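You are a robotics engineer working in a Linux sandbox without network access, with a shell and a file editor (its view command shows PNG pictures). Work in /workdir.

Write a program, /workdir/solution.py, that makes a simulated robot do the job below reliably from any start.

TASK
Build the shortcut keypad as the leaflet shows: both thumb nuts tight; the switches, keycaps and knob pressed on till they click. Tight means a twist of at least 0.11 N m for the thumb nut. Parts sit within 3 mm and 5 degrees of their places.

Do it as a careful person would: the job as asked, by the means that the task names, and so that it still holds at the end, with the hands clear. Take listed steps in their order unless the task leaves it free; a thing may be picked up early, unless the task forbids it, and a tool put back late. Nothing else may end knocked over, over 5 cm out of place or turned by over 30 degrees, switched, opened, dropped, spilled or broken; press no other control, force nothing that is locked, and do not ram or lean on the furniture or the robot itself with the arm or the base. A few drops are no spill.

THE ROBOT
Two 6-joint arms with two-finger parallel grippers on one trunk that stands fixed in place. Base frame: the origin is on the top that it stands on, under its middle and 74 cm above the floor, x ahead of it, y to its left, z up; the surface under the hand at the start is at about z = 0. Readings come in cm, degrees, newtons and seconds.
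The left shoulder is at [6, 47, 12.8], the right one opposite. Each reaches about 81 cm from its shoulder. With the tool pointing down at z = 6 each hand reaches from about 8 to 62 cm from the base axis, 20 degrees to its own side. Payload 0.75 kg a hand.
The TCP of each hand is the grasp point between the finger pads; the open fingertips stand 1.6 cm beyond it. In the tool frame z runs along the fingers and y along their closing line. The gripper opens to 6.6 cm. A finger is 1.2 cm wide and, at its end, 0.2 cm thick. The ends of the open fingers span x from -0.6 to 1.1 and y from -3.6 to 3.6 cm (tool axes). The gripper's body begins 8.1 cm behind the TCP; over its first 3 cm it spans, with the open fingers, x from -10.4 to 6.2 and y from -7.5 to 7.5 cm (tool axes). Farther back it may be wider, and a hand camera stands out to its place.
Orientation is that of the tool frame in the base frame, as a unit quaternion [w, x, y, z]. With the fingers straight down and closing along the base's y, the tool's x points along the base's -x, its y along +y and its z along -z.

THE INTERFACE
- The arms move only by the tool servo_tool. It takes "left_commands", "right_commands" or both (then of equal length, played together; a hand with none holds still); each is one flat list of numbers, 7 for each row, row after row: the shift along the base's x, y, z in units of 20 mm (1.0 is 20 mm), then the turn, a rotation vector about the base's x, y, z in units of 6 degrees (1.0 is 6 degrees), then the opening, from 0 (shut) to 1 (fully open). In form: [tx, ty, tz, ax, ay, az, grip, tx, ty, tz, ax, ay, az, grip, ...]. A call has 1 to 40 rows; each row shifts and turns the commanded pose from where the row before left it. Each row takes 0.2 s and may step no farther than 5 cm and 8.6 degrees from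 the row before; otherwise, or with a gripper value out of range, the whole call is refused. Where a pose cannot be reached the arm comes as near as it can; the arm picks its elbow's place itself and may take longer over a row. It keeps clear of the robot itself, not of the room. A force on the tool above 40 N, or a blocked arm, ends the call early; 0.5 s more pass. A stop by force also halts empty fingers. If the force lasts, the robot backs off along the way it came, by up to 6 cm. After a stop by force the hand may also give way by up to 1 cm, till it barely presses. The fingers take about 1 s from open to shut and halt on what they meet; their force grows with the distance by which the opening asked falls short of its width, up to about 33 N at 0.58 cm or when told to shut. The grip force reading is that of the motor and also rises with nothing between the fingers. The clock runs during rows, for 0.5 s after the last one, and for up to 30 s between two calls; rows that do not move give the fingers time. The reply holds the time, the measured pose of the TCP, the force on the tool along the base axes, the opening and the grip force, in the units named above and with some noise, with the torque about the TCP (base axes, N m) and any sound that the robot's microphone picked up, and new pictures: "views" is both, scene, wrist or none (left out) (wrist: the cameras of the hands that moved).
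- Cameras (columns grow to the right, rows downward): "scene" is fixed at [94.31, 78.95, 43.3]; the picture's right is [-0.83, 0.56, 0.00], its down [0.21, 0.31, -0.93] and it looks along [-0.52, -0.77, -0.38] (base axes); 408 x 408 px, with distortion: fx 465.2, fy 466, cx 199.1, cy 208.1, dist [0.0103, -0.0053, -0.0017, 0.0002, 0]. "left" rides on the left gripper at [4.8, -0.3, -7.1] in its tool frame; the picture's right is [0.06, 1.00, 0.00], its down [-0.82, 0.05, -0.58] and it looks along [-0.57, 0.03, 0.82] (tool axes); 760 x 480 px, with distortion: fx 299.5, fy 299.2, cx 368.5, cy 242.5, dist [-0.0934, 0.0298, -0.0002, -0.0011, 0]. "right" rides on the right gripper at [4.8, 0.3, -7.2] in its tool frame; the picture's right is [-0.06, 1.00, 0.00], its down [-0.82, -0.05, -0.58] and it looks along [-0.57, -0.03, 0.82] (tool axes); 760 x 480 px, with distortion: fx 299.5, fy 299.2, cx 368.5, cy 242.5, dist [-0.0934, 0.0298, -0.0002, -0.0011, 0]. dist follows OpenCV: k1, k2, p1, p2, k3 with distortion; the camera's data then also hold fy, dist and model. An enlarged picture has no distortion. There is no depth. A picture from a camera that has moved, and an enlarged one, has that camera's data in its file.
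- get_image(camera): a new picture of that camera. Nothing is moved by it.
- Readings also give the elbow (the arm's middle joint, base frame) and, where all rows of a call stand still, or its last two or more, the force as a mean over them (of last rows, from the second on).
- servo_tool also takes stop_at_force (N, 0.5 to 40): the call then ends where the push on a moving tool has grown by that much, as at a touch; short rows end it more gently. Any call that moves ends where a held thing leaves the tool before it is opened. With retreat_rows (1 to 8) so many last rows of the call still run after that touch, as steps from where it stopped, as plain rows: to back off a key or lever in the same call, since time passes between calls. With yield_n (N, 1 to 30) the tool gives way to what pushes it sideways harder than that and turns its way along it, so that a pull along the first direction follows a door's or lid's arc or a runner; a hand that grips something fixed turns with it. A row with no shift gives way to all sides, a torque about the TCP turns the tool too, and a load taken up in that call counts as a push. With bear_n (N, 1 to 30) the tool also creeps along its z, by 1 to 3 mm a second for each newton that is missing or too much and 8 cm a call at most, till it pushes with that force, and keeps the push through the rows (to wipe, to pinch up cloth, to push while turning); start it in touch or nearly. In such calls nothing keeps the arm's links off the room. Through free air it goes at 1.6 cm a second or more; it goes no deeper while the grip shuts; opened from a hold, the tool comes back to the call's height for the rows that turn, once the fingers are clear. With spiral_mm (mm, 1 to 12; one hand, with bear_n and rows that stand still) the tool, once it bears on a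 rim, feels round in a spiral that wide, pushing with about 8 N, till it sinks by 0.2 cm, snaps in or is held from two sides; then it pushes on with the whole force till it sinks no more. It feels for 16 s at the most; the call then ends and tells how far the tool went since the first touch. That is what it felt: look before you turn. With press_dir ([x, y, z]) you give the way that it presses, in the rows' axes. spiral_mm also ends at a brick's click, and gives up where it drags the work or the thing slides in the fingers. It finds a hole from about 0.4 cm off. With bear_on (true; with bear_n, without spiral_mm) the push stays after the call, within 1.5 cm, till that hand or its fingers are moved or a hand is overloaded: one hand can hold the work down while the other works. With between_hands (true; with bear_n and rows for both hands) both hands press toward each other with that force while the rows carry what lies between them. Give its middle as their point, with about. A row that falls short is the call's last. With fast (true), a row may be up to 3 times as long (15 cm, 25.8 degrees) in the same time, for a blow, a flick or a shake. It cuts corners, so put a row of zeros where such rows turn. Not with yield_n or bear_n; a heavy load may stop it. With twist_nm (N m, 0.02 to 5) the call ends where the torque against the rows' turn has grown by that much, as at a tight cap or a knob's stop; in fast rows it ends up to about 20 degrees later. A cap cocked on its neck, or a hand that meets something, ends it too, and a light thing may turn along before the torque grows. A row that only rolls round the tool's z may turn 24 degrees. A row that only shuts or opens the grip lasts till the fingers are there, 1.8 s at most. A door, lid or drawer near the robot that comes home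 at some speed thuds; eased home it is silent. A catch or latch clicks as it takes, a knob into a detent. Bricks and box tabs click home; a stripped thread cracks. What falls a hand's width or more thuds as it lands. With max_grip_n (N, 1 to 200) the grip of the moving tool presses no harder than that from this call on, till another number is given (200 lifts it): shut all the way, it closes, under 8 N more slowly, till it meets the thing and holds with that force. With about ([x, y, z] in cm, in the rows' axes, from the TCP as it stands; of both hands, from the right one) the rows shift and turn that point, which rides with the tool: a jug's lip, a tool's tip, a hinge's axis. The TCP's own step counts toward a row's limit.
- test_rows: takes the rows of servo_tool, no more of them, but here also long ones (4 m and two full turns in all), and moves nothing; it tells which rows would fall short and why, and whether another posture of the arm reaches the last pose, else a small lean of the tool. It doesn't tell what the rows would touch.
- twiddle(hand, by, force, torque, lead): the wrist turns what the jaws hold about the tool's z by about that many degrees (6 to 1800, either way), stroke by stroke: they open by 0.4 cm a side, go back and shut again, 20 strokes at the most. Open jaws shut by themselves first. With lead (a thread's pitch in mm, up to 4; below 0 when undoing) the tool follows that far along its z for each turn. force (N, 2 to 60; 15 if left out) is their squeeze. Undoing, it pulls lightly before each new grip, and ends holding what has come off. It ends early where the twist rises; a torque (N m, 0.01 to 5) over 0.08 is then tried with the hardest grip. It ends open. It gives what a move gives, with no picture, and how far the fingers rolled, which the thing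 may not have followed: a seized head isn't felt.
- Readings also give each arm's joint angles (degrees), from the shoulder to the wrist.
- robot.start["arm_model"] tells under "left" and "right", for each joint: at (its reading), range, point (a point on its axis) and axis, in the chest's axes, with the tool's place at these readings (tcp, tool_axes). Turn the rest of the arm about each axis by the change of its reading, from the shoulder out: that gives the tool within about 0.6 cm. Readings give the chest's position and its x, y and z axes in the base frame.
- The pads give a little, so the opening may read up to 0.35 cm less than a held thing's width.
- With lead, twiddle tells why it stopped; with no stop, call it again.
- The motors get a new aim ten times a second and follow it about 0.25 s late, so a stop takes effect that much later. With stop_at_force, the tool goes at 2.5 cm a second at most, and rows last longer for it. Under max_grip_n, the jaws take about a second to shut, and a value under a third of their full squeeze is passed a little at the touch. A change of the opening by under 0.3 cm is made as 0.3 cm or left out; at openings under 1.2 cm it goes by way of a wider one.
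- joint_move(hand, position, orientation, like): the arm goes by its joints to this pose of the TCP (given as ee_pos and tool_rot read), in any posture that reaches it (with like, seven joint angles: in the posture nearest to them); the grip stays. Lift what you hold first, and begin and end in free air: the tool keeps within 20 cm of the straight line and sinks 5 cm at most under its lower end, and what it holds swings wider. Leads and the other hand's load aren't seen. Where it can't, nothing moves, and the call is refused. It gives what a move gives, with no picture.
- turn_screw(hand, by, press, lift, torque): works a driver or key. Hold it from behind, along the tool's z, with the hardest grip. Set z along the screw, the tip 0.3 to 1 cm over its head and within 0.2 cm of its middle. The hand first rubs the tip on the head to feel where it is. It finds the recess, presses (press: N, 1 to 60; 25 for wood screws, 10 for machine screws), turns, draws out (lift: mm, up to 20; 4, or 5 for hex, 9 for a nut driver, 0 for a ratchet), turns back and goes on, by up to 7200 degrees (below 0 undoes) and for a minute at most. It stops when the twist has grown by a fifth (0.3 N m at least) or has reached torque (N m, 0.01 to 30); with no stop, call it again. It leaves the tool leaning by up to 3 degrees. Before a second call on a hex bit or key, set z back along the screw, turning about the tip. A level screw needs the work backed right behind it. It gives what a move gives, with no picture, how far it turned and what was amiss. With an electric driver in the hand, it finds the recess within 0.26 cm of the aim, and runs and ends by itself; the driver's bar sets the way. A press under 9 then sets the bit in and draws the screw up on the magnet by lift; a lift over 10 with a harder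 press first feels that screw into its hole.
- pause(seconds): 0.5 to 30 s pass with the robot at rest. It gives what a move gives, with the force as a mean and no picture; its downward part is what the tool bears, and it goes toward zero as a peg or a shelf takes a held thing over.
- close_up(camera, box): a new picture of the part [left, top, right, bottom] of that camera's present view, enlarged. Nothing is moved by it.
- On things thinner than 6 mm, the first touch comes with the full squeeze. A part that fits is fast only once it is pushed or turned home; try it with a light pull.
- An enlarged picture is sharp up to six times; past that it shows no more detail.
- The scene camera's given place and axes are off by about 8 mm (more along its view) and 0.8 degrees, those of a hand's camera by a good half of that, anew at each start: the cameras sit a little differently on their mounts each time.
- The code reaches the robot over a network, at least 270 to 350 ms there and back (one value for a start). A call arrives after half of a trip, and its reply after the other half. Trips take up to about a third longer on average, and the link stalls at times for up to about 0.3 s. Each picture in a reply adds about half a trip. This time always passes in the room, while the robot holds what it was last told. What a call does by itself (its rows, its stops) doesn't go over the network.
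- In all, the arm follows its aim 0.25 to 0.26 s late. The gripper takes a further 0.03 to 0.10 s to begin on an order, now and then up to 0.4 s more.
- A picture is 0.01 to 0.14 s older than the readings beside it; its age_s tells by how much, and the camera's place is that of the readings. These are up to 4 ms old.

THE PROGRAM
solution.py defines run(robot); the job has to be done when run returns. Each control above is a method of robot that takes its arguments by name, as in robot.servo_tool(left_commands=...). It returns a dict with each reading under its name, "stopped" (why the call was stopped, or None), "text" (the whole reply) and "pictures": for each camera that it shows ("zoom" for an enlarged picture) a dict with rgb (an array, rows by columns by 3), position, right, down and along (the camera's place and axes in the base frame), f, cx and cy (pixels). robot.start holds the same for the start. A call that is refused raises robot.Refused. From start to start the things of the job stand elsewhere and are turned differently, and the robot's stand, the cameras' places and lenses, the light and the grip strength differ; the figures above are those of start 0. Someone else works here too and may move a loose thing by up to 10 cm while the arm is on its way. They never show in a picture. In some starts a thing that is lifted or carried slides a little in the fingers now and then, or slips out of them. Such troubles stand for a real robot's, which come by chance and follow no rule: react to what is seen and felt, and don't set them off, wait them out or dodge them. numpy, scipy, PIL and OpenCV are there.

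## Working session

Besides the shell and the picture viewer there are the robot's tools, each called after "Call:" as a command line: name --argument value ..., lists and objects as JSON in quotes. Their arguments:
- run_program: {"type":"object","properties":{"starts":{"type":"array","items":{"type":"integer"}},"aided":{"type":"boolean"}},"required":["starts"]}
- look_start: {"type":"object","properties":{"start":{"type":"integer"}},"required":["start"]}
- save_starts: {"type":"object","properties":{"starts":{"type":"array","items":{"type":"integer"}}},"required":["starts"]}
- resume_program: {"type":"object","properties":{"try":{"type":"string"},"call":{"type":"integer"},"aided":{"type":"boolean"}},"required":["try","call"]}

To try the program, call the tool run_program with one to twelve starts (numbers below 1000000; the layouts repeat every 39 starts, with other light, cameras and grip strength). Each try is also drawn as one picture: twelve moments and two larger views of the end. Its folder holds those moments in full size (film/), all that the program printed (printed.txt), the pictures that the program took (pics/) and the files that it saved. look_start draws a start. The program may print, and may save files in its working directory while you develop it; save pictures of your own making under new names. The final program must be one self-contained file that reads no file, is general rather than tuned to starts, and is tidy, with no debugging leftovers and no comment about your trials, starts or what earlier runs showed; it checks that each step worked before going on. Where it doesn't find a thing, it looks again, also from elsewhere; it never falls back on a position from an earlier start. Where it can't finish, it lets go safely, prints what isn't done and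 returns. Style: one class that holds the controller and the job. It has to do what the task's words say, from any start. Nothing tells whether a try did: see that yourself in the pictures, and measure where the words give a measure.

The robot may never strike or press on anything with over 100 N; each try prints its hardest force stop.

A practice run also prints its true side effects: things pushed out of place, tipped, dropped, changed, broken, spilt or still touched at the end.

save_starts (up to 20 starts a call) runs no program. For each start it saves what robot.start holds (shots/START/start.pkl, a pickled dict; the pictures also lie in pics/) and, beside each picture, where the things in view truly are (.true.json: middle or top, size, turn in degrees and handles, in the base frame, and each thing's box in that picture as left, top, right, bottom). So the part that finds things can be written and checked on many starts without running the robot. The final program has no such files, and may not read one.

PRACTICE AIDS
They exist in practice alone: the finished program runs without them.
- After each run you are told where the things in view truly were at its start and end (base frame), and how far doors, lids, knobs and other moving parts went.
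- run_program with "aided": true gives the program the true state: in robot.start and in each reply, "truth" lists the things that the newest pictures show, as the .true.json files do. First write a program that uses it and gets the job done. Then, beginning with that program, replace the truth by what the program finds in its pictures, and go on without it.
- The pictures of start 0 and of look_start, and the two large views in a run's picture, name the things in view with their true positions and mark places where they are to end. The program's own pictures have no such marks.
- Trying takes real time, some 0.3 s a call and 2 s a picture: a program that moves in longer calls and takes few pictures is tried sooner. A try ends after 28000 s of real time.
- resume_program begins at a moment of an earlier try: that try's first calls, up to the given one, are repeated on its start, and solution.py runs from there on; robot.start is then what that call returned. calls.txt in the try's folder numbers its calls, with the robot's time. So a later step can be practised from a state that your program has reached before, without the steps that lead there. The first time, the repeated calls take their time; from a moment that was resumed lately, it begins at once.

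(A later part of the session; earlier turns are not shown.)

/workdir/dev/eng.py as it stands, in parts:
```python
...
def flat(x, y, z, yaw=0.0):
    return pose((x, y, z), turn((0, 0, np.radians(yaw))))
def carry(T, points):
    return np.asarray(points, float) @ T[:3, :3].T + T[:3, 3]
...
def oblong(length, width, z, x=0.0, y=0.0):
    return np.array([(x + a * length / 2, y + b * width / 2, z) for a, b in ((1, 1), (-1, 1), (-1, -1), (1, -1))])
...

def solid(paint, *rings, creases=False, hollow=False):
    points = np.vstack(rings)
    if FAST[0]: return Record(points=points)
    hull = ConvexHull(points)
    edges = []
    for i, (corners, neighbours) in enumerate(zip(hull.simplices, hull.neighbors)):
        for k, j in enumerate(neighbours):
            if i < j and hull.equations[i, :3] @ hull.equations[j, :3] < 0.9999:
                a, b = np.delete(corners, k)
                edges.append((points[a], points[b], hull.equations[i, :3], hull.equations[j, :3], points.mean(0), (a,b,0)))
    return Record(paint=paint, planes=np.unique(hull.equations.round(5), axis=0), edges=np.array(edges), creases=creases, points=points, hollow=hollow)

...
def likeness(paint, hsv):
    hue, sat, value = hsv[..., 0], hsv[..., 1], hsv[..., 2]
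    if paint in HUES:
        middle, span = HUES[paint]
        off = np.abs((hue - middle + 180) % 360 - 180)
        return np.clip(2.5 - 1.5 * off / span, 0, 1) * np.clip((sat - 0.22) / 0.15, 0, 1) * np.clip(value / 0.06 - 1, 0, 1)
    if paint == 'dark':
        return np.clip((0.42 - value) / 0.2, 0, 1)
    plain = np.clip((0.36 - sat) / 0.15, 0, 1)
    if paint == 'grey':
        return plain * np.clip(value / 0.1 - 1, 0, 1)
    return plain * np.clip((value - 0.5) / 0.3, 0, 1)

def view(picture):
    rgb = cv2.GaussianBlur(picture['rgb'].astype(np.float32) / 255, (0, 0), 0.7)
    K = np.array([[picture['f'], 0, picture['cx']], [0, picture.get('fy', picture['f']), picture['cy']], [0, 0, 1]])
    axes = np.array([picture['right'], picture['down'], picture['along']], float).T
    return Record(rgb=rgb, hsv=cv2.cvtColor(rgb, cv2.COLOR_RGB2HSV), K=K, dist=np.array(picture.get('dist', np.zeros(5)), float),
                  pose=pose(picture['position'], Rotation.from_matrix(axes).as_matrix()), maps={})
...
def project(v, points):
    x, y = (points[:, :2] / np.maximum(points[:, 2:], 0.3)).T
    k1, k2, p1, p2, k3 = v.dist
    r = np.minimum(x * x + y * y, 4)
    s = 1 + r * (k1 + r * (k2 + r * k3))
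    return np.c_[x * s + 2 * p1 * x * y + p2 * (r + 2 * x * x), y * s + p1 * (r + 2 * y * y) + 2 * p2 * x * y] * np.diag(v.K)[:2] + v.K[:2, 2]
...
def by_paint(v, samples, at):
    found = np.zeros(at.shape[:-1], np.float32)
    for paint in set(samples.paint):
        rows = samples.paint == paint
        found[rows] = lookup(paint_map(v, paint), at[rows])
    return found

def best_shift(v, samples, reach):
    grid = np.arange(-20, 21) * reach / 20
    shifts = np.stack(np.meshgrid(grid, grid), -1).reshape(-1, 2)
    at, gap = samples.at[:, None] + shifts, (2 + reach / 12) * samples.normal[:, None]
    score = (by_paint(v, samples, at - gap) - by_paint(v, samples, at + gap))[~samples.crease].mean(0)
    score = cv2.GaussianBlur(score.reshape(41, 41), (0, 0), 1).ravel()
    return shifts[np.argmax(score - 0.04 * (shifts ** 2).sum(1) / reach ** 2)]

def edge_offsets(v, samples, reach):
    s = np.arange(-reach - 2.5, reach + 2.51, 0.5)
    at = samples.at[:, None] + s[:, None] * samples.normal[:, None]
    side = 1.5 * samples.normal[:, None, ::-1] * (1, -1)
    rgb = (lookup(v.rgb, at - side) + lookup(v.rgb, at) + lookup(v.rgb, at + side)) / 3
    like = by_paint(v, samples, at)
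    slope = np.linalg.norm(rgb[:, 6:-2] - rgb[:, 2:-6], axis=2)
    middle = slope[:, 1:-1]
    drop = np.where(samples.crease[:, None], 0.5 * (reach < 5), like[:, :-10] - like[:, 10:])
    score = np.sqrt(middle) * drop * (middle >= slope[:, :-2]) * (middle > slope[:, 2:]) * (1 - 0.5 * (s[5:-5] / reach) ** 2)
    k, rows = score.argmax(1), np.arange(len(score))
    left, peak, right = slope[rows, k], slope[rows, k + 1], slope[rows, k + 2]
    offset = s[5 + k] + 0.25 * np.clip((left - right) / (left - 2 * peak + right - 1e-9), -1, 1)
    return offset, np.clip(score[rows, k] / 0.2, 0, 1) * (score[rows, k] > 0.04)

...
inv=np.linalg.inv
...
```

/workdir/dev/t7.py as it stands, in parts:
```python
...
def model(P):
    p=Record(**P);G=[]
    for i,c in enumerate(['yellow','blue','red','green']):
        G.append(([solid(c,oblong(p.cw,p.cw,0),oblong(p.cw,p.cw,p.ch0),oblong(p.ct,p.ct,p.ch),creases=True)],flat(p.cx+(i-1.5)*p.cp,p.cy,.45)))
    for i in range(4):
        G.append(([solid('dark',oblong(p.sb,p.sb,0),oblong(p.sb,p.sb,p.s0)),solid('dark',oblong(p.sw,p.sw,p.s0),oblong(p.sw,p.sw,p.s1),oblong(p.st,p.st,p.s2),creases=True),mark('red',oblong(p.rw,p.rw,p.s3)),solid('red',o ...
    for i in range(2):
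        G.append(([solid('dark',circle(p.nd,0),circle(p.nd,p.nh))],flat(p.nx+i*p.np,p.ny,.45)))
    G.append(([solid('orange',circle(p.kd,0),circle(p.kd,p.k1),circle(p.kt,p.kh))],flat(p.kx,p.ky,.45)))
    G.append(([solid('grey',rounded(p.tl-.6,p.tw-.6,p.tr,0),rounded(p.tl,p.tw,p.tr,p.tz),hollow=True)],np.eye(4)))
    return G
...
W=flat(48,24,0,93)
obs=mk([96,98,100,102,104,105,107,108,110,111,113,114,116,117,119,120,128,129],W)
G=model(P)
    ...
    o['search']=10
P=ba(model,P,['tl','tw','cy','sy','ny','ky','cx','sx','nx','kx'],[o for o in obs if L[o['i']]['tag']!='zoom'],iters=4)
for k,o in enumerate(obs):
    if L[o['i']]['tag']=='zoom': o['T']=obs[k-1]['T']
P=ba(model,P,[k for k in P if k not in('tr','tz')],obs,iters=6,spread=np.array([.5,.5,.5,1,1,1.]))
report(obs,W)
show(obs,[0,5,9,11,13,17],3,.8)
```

View /workdir/dev/m.png

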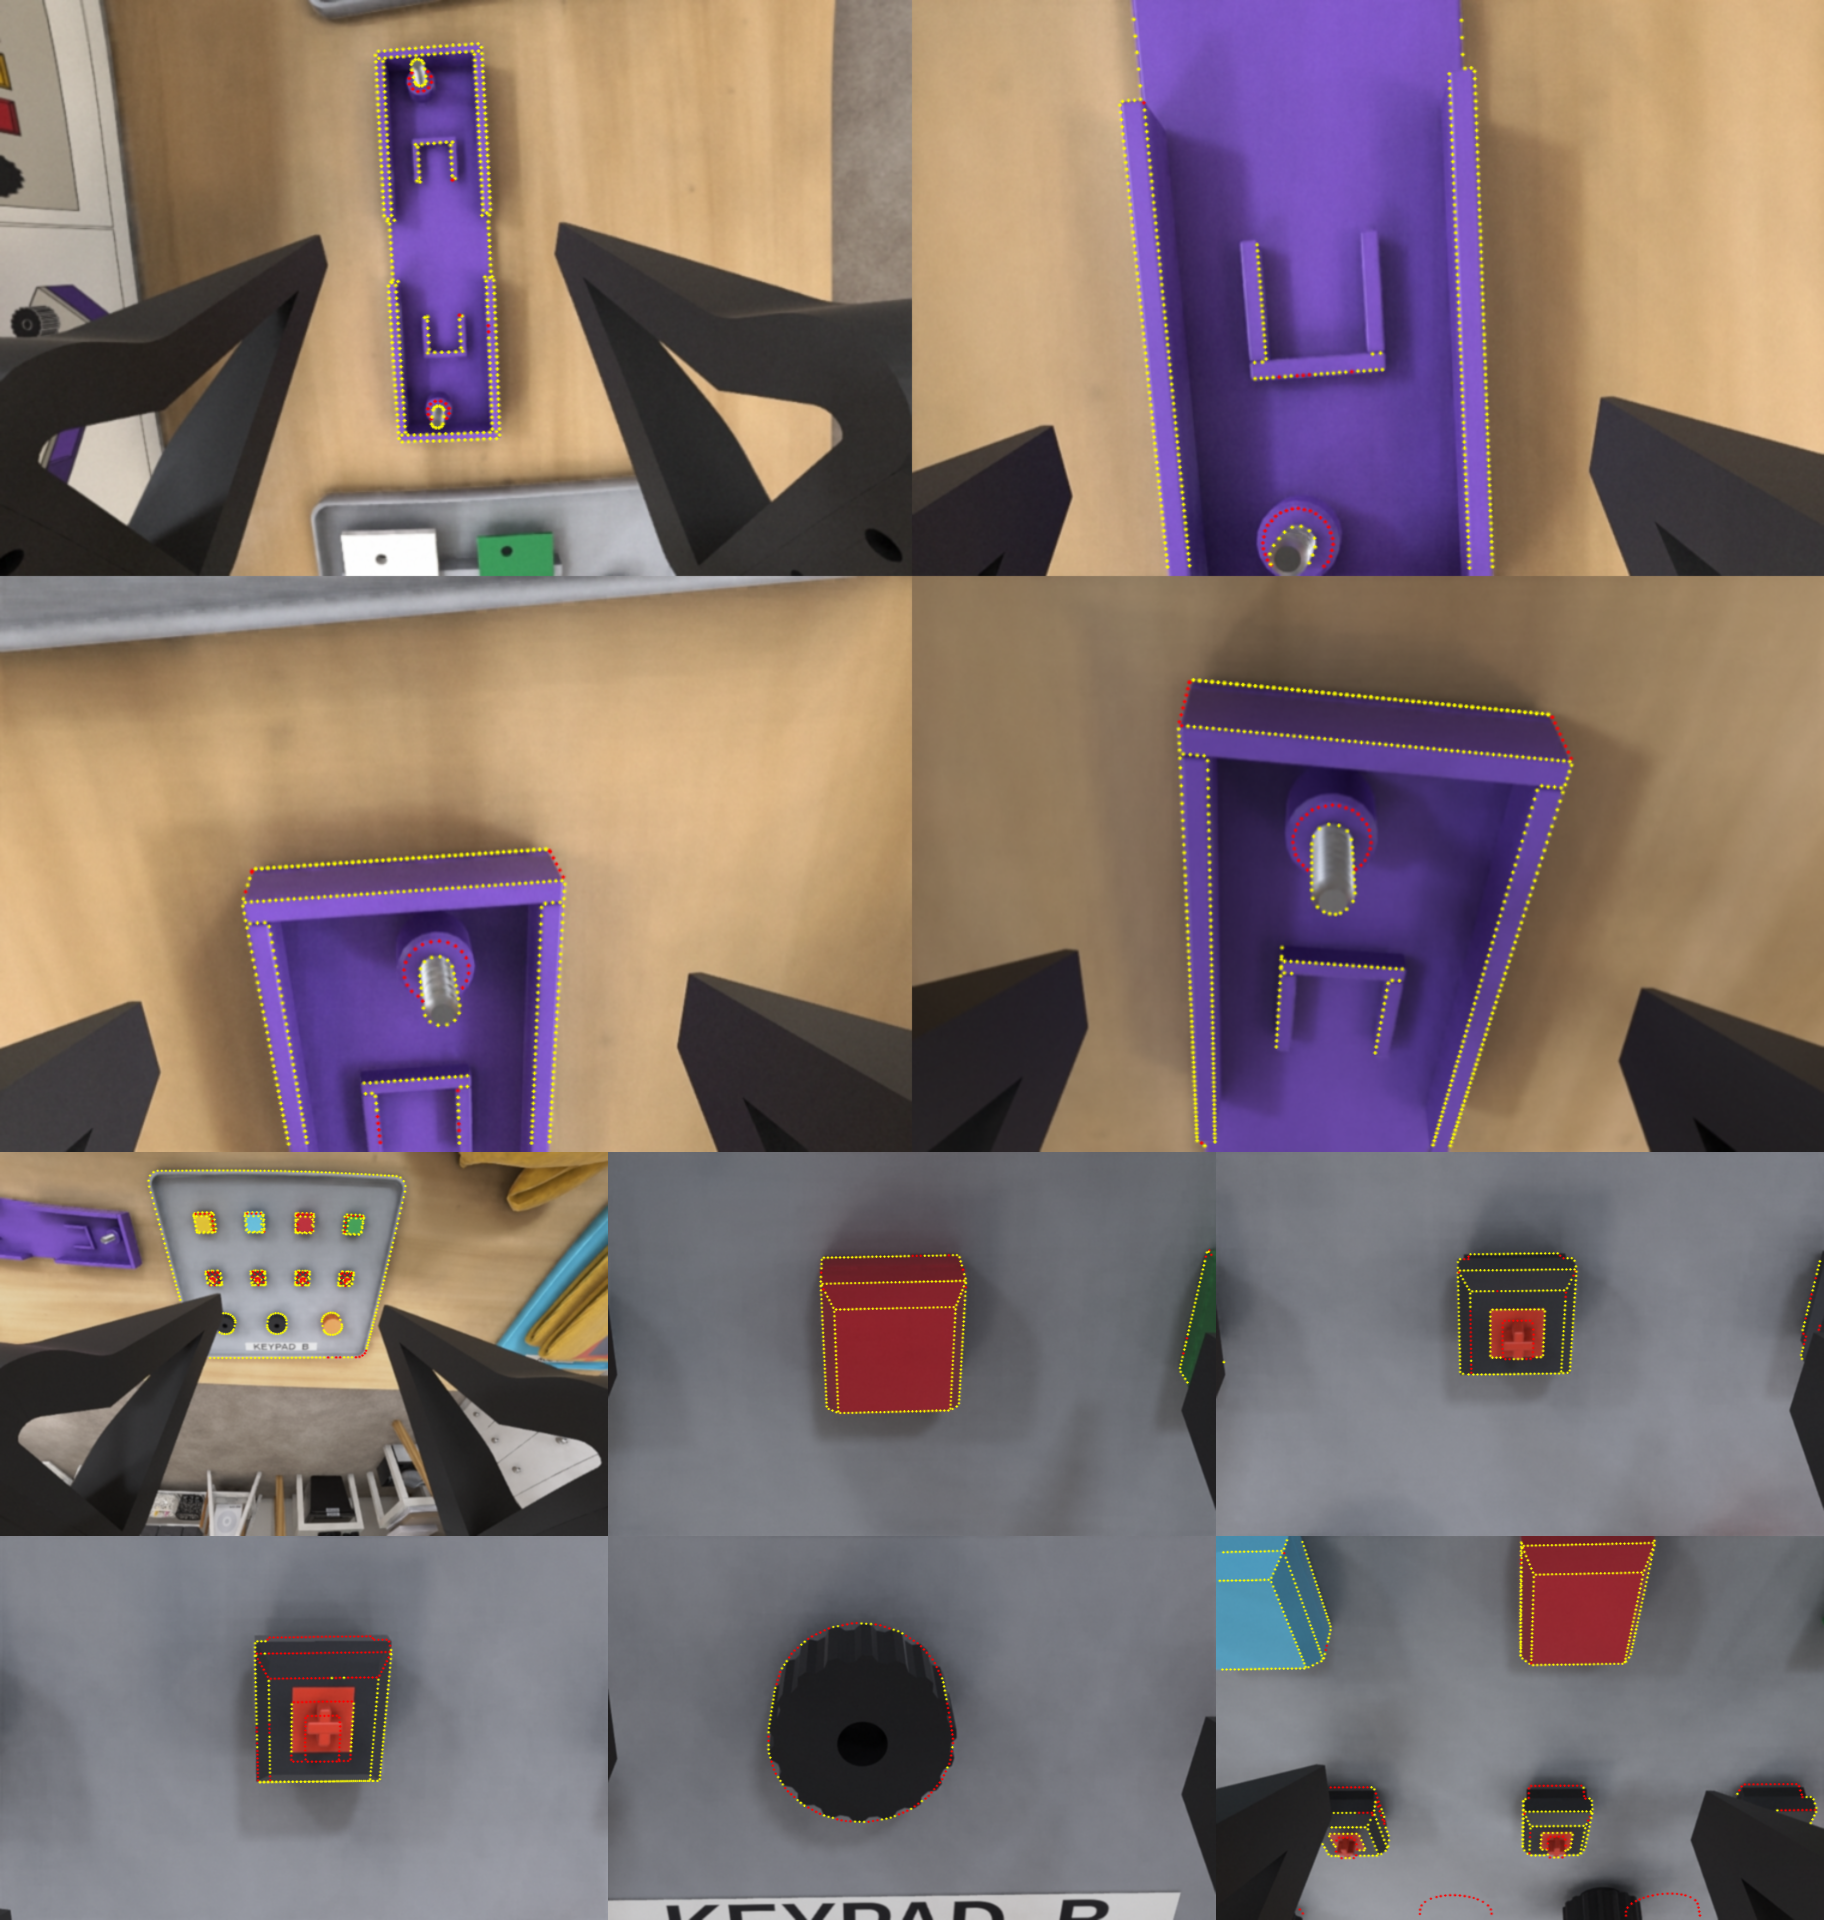

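```bash
cd /workdir/dev; python3 - <<'E'
s=open('eng.py').read()
s=s.replace("return np.clip((0.42 - value) / 0.2, 0, 1)","return -1.4 * np.log(value + 0.03)")
s=s.replace("return plain * np.clip((value - 0.5) / 0.3, 0, 1)","return 2 * np.log(value * (1 - sat) + 0.05)")
s=s.replace("like[:, :-10] - like[:, 10:])","np.minimum(like[:, :-10] - like[:, 10:], 1))")
s=s.replace("score = (by_paint(v, samples, at - gap) - by_paint(v, samples, at + gap))[","score = np.clip(by_paint(v, samples, at - gap) - by_paint(v, samples, at + gap),-1,1)[")
s=s.replace("creases=False, hollow=False):","creases=False, hollow=False, silent=False):").replace("edges=np.array(edges), creases=creases","edges=np.array(edges)[:0 if silent else None], creases=creases")
open('eng.py','w').write(s)
s=open('t7.py').read()
s=s.replace("oblong(.4,.4,1.5))","oblong(.4,.4,1.5),silent=True)")
s=s.replace("ch0=.4","ch0=.8").replace("cy=6.6","cy=6.6").replace("s1=.7","s1=.86").replace("tw=20","tw=22").replace("nh=1.4","nh=1.2").replace("sb=1.39","sb=1.36").replace("s2=1.1,","s2=1.14,").replace("s3=1.12","s3=1.15").replace("nx=-7,","nx=-7.1,")
s=s.replace("['tl','tw','cy',","['cy','np',").replace("not in('tr','tz')","not in('tr','tz','tl','tw','cp')").replace("spread=np.array([.5,.5,.5,1,1,1.])","spread=np.array([.5,.5,.5,.5,.5,.5])").replace("113,114,116,117,119,120,128,129","113,116,119,128,129").replace("[0,5,9,11,13,17],3,.8","[5,9,14],3,.8")
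open('t7.py','w').write(s)
E
python3 t7.py | tail -17
```

```text
it 5 15 med 0.244 share [0.97 0.98 0.91 0.95 0.87 0.94 0.93 0.93 0.94 0.96 0.83 0.9  0.81 0.8  0.71]
cw=1.766(0.001), ch0=0.791(0.004), ct=1.446(0.001), ch=1.172(0.004), cx=-0.011(0.006), cy=6.539(0.005), sb=1.218(0.014), s0=0.287(0.008), sw=1.558(0.002), s1=0.834(0.005), st=1.243(0.003), s2=1.105(0.005), rw=0.719(0.003), s3=1.108(0.006), sx=-0.014(0.006), sy=0.739(0.006), nd=2.408(0.012), nh=1.273(0.019), nx=-7.112(0.015), np=6.581(0.015), ny=-5.340(0.012), kd=2.379(0.013), k1=1.593(0.020), kt=2.060(0.191), kh=1.731(0.066), kx=6.483(0.010), ky=-5.250(0.012)
96 B 0.97 [41.5 25.1 20.1] dp [ 0.31 -0.29  0.04] dr [ 2.02 -2.85  0.09]
98 B 0.98 [47.4 24.1 12. ] dp [ 0.17 -0.27  0.01] dr [ 1.97 -2.91 -0.38]
100 B 0.91 [42.8 24.3 10.9] dp [ 0.22 -0.32  0.05] dr [ 1.94 -2.89 -0.76]
102 B 0.95 [47.6 24.1 11.9] dp [ 0.31 -0.22 -0.03] dr [ 1.85 -2.29 -0.26]
104 B 0.87 [40.9 26.4  4. ] dp [ 0.18 -0.22 -0.01] dr [ 1.57 -2.98 -1.29]
105 zoom 0.94 [40.9 26.4  4. ] dp [ 0.14 -0.23 -0.  ] dr [ 1.62 -3.26 -1.28]
107 B 0.93 [43.6 26.3  5. ] dp [ 0.13 -0.25  0.01] dr [ 1.51 -2.93 -1.16]
108 zoom 0.93 [43.6 26.3  5. ] dp [ 0.09 -0.27  0.03] dr [ 1.79 -3.64 -1.13]
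110 B 0.94 [46.6 26.5  5. ] dp [ 0.13 -0.27 -0.01] dr [ 1.7  -2.69 -1.05]
111 zoom 0.96 [46.6 26.5  5. ] dp [ 0.12 -0.29 -0.02] dr [ 1.78 -2.88 -1.03]
113 B 0.83 [49.6 26.5  4.9] dp [ 0.13 -0.27  0.01] dr [ 1.87 -2.64 -0.87]
116 B 0.90 [52.5 24.5  4.9] dp [ 0.11 -0.32 -0.02] dr [ 1.94 -2.74 -0.63]
119 B 0.81 [55.5 24.2  4.9] dp [ 0.11 -0.34 -0.05] dr [ 2.11 -2.42 -0.3 ]
128 B 0.80 [43.7 26.2  4.1] dp [-0.04 -0.88  0.32] dr [ 0.18 -2.52 -2.38]
129 zoom 0.71 [43.7 26.2  4.1] dp [-0.03 -0.88  0.31] dr [ 0.14 -2.26 -2.36]
```

```bash
cd /workdir
cd dev; cat > truth.py <<'E'
import json,numpy as np
def truth(s):
    T={}
    for c in ['scene','left','right']:
        for t in json.load(open(f'/workdir/shots/{s}/pics/000_{c}.true.json'))['things']:
            T.setdefault(t['name'],{})[tuple(t['centre'])]=t
    return {k:[(*t['centre'][:2],t['yaw']) for t in v.values()] for k,v in T.items()}
E
cat > t8.py <<'E'
from eng import *
from truth import truth
ims=[]
for s in (0,3,7,9,13,16):
    st=pickle.load(open(f'../shots/{s}/start.pkl','rb'));T=truth(s);v=view(st['pictures']['scene'])
    x,y,a=T['leaflet'][0];W=flat(x,y,0,a)
    im=cv2.resize(st['pictures']['scene']['rgb'][...,::-1],None,fx=1.5,fy=1.5,interpolation=cv2.INTER_CUBIC)
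    for lean,c in ((20,(0,0,255)),(27,(255,0,0))):
        d=-9.65+26.5*np.tan(np.radians(lean))
        P=project(v,carry(inv(v.pose)@W,[(-21,-9.65,0),(21,-9.65,0),(21,d,26.5),(-21,d,26.5)]))
        cv2.polylines(im,[(P*1.5).astype(np.int32)],True,c,1)
    ims.append(im)
cv2.imwrite('m.png',np.vstack([np.hstack(ims[:3]),np.hstack(ims[3:])]))
E
python3 t8.py
```

```text
(no output)
```

View /workdir/dev/m.png

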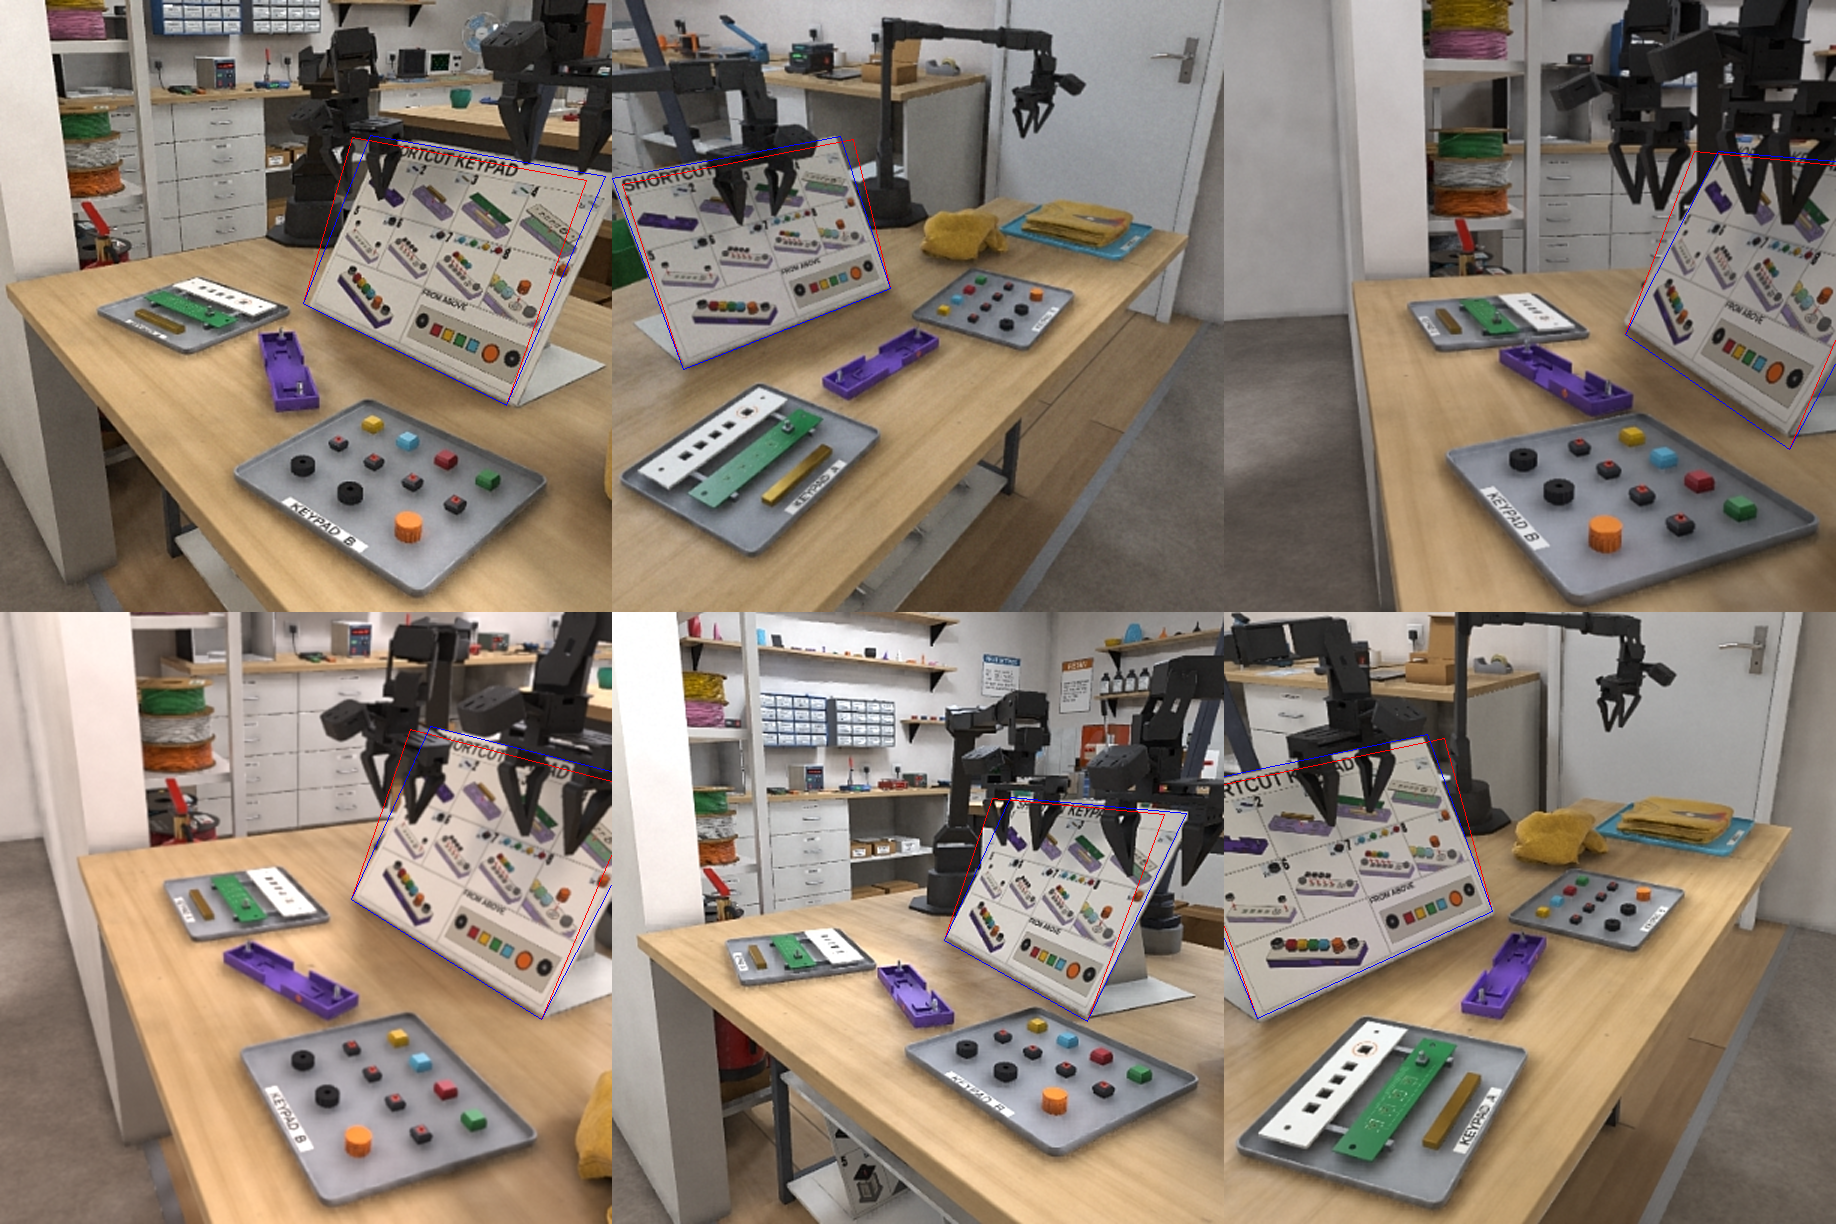

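```bash
cd /workdir; ls -la . dev runs; wc -l dev/*.py
```

```text
.:
total 40
drwxr-xr-x  7 agent agent 4096 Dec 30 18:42 .
drwxr-xr-x 22 root  root  4096 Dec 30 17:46 ..
drwxr-xr-x  2 agent agent 4096 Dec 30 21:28 dev
drwxr-xr-x  2 agent agent 4096 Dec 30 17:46 pics
drwxr-xr-x  5 agent agent 4096 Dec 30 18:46 runs
drwxr-xr-x 42 agent agent 4096 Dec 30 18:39 shots
-rw-r--r--  1 agent agent 4742 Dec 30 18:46 solution.py
drwxr-xr-x  3 agent agent 4096 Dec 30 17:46 start0

dev:
total 12656
drwxr-xr-x 2 agent agent    4096 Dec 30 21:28 .
drwxr-xr-x 7 agent agent    4096 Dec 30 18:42 ..
-rw-r--r-- 1 agent agent    3347 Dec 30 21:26 ba.py
-rw-r--r-- 1 agent agent    2769 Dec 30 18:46 core0.py
-rw-r--r-- 1 agent agent   13416 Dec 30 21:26 eng.py
-rw-r--r-- 1 agent agent   11845 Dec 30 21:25 errA.pkl
-rw-r--r-- 1 agent agent     597 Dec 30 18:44 grid.py
-rw-r--r-- 1 agent agent    1306 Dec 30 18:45 kin.py
-rw-r--r-- 1 agent agent    1068 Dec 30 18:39 lay.py
-rw-r--r-- 1 agent agent 3374234 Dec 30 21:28 m.png
-rw-r--r-- 1 agent agent 3376642 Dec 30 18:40 m0.png
-rw-r--r-- 1 agent agent 1484618 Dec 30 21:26 m1.png
-rw-r--r-- 1 agent agent 3453135 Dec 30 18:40 m2.png
-rw-r--r-- 1 agent agent 1160459 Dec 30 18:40 m3.png
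-rw-r--r-- 1 agent agent     440 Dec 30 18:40 mont.py
-rw-r--r-- 1 agent agent     773 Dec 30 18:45 t1.py
-rw-r--r-- 1 agent agent    1186 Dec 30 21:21 t2.py
-rw-r--r-- 1 agent agent    2477 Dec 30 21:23 t3.py
-rw-r--r-- 1 agent agent     970 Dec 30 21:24 t4.py
-rw-r--r-- 1 agent agent    1710 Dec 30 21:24 t5.py
-rw-r--r-- 1 agent agent    1579 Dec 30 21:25 t6.py
-rw-r--r-- 1 agent agent    1836 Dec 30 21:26 t7.py
-rw-r--r-- 1 agent agent     672 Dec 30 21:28 t8.py
-rw-r--r-- 1 agent agent     323 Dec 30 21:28 truth.py

runs:
total 20
drwxr-xr-x 5 agent agent 4096 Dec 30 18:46 .
drwxr-xr-x 7 agent agent 4096 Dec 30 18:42 ..
drwxr-xr-x 4 agent agent 4096 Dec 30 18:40 003_start3
drwxr-xr-x 4 agent agent 4096 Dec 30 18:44 004_start0
drwxr-xr-x 4 agent agent 4096 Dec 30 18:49 005_start1
   51 dev/ba.py
   48 dev/core0.py
  230 dev/eng.py
   11 dev/grid.py
   26 dev/kin.py
   15 dev/lay.py
   12 dev/mont.py
   15 dev/t1.py
   25 dev/t2.py
   40 dev/t3.py
   17 dev/t4.py
   18 dev/t5.py
   30 dev/t6.py
   27 dev/t7.py
   13 dev/t8.py
    7 dev/truth.py
  585 total
```

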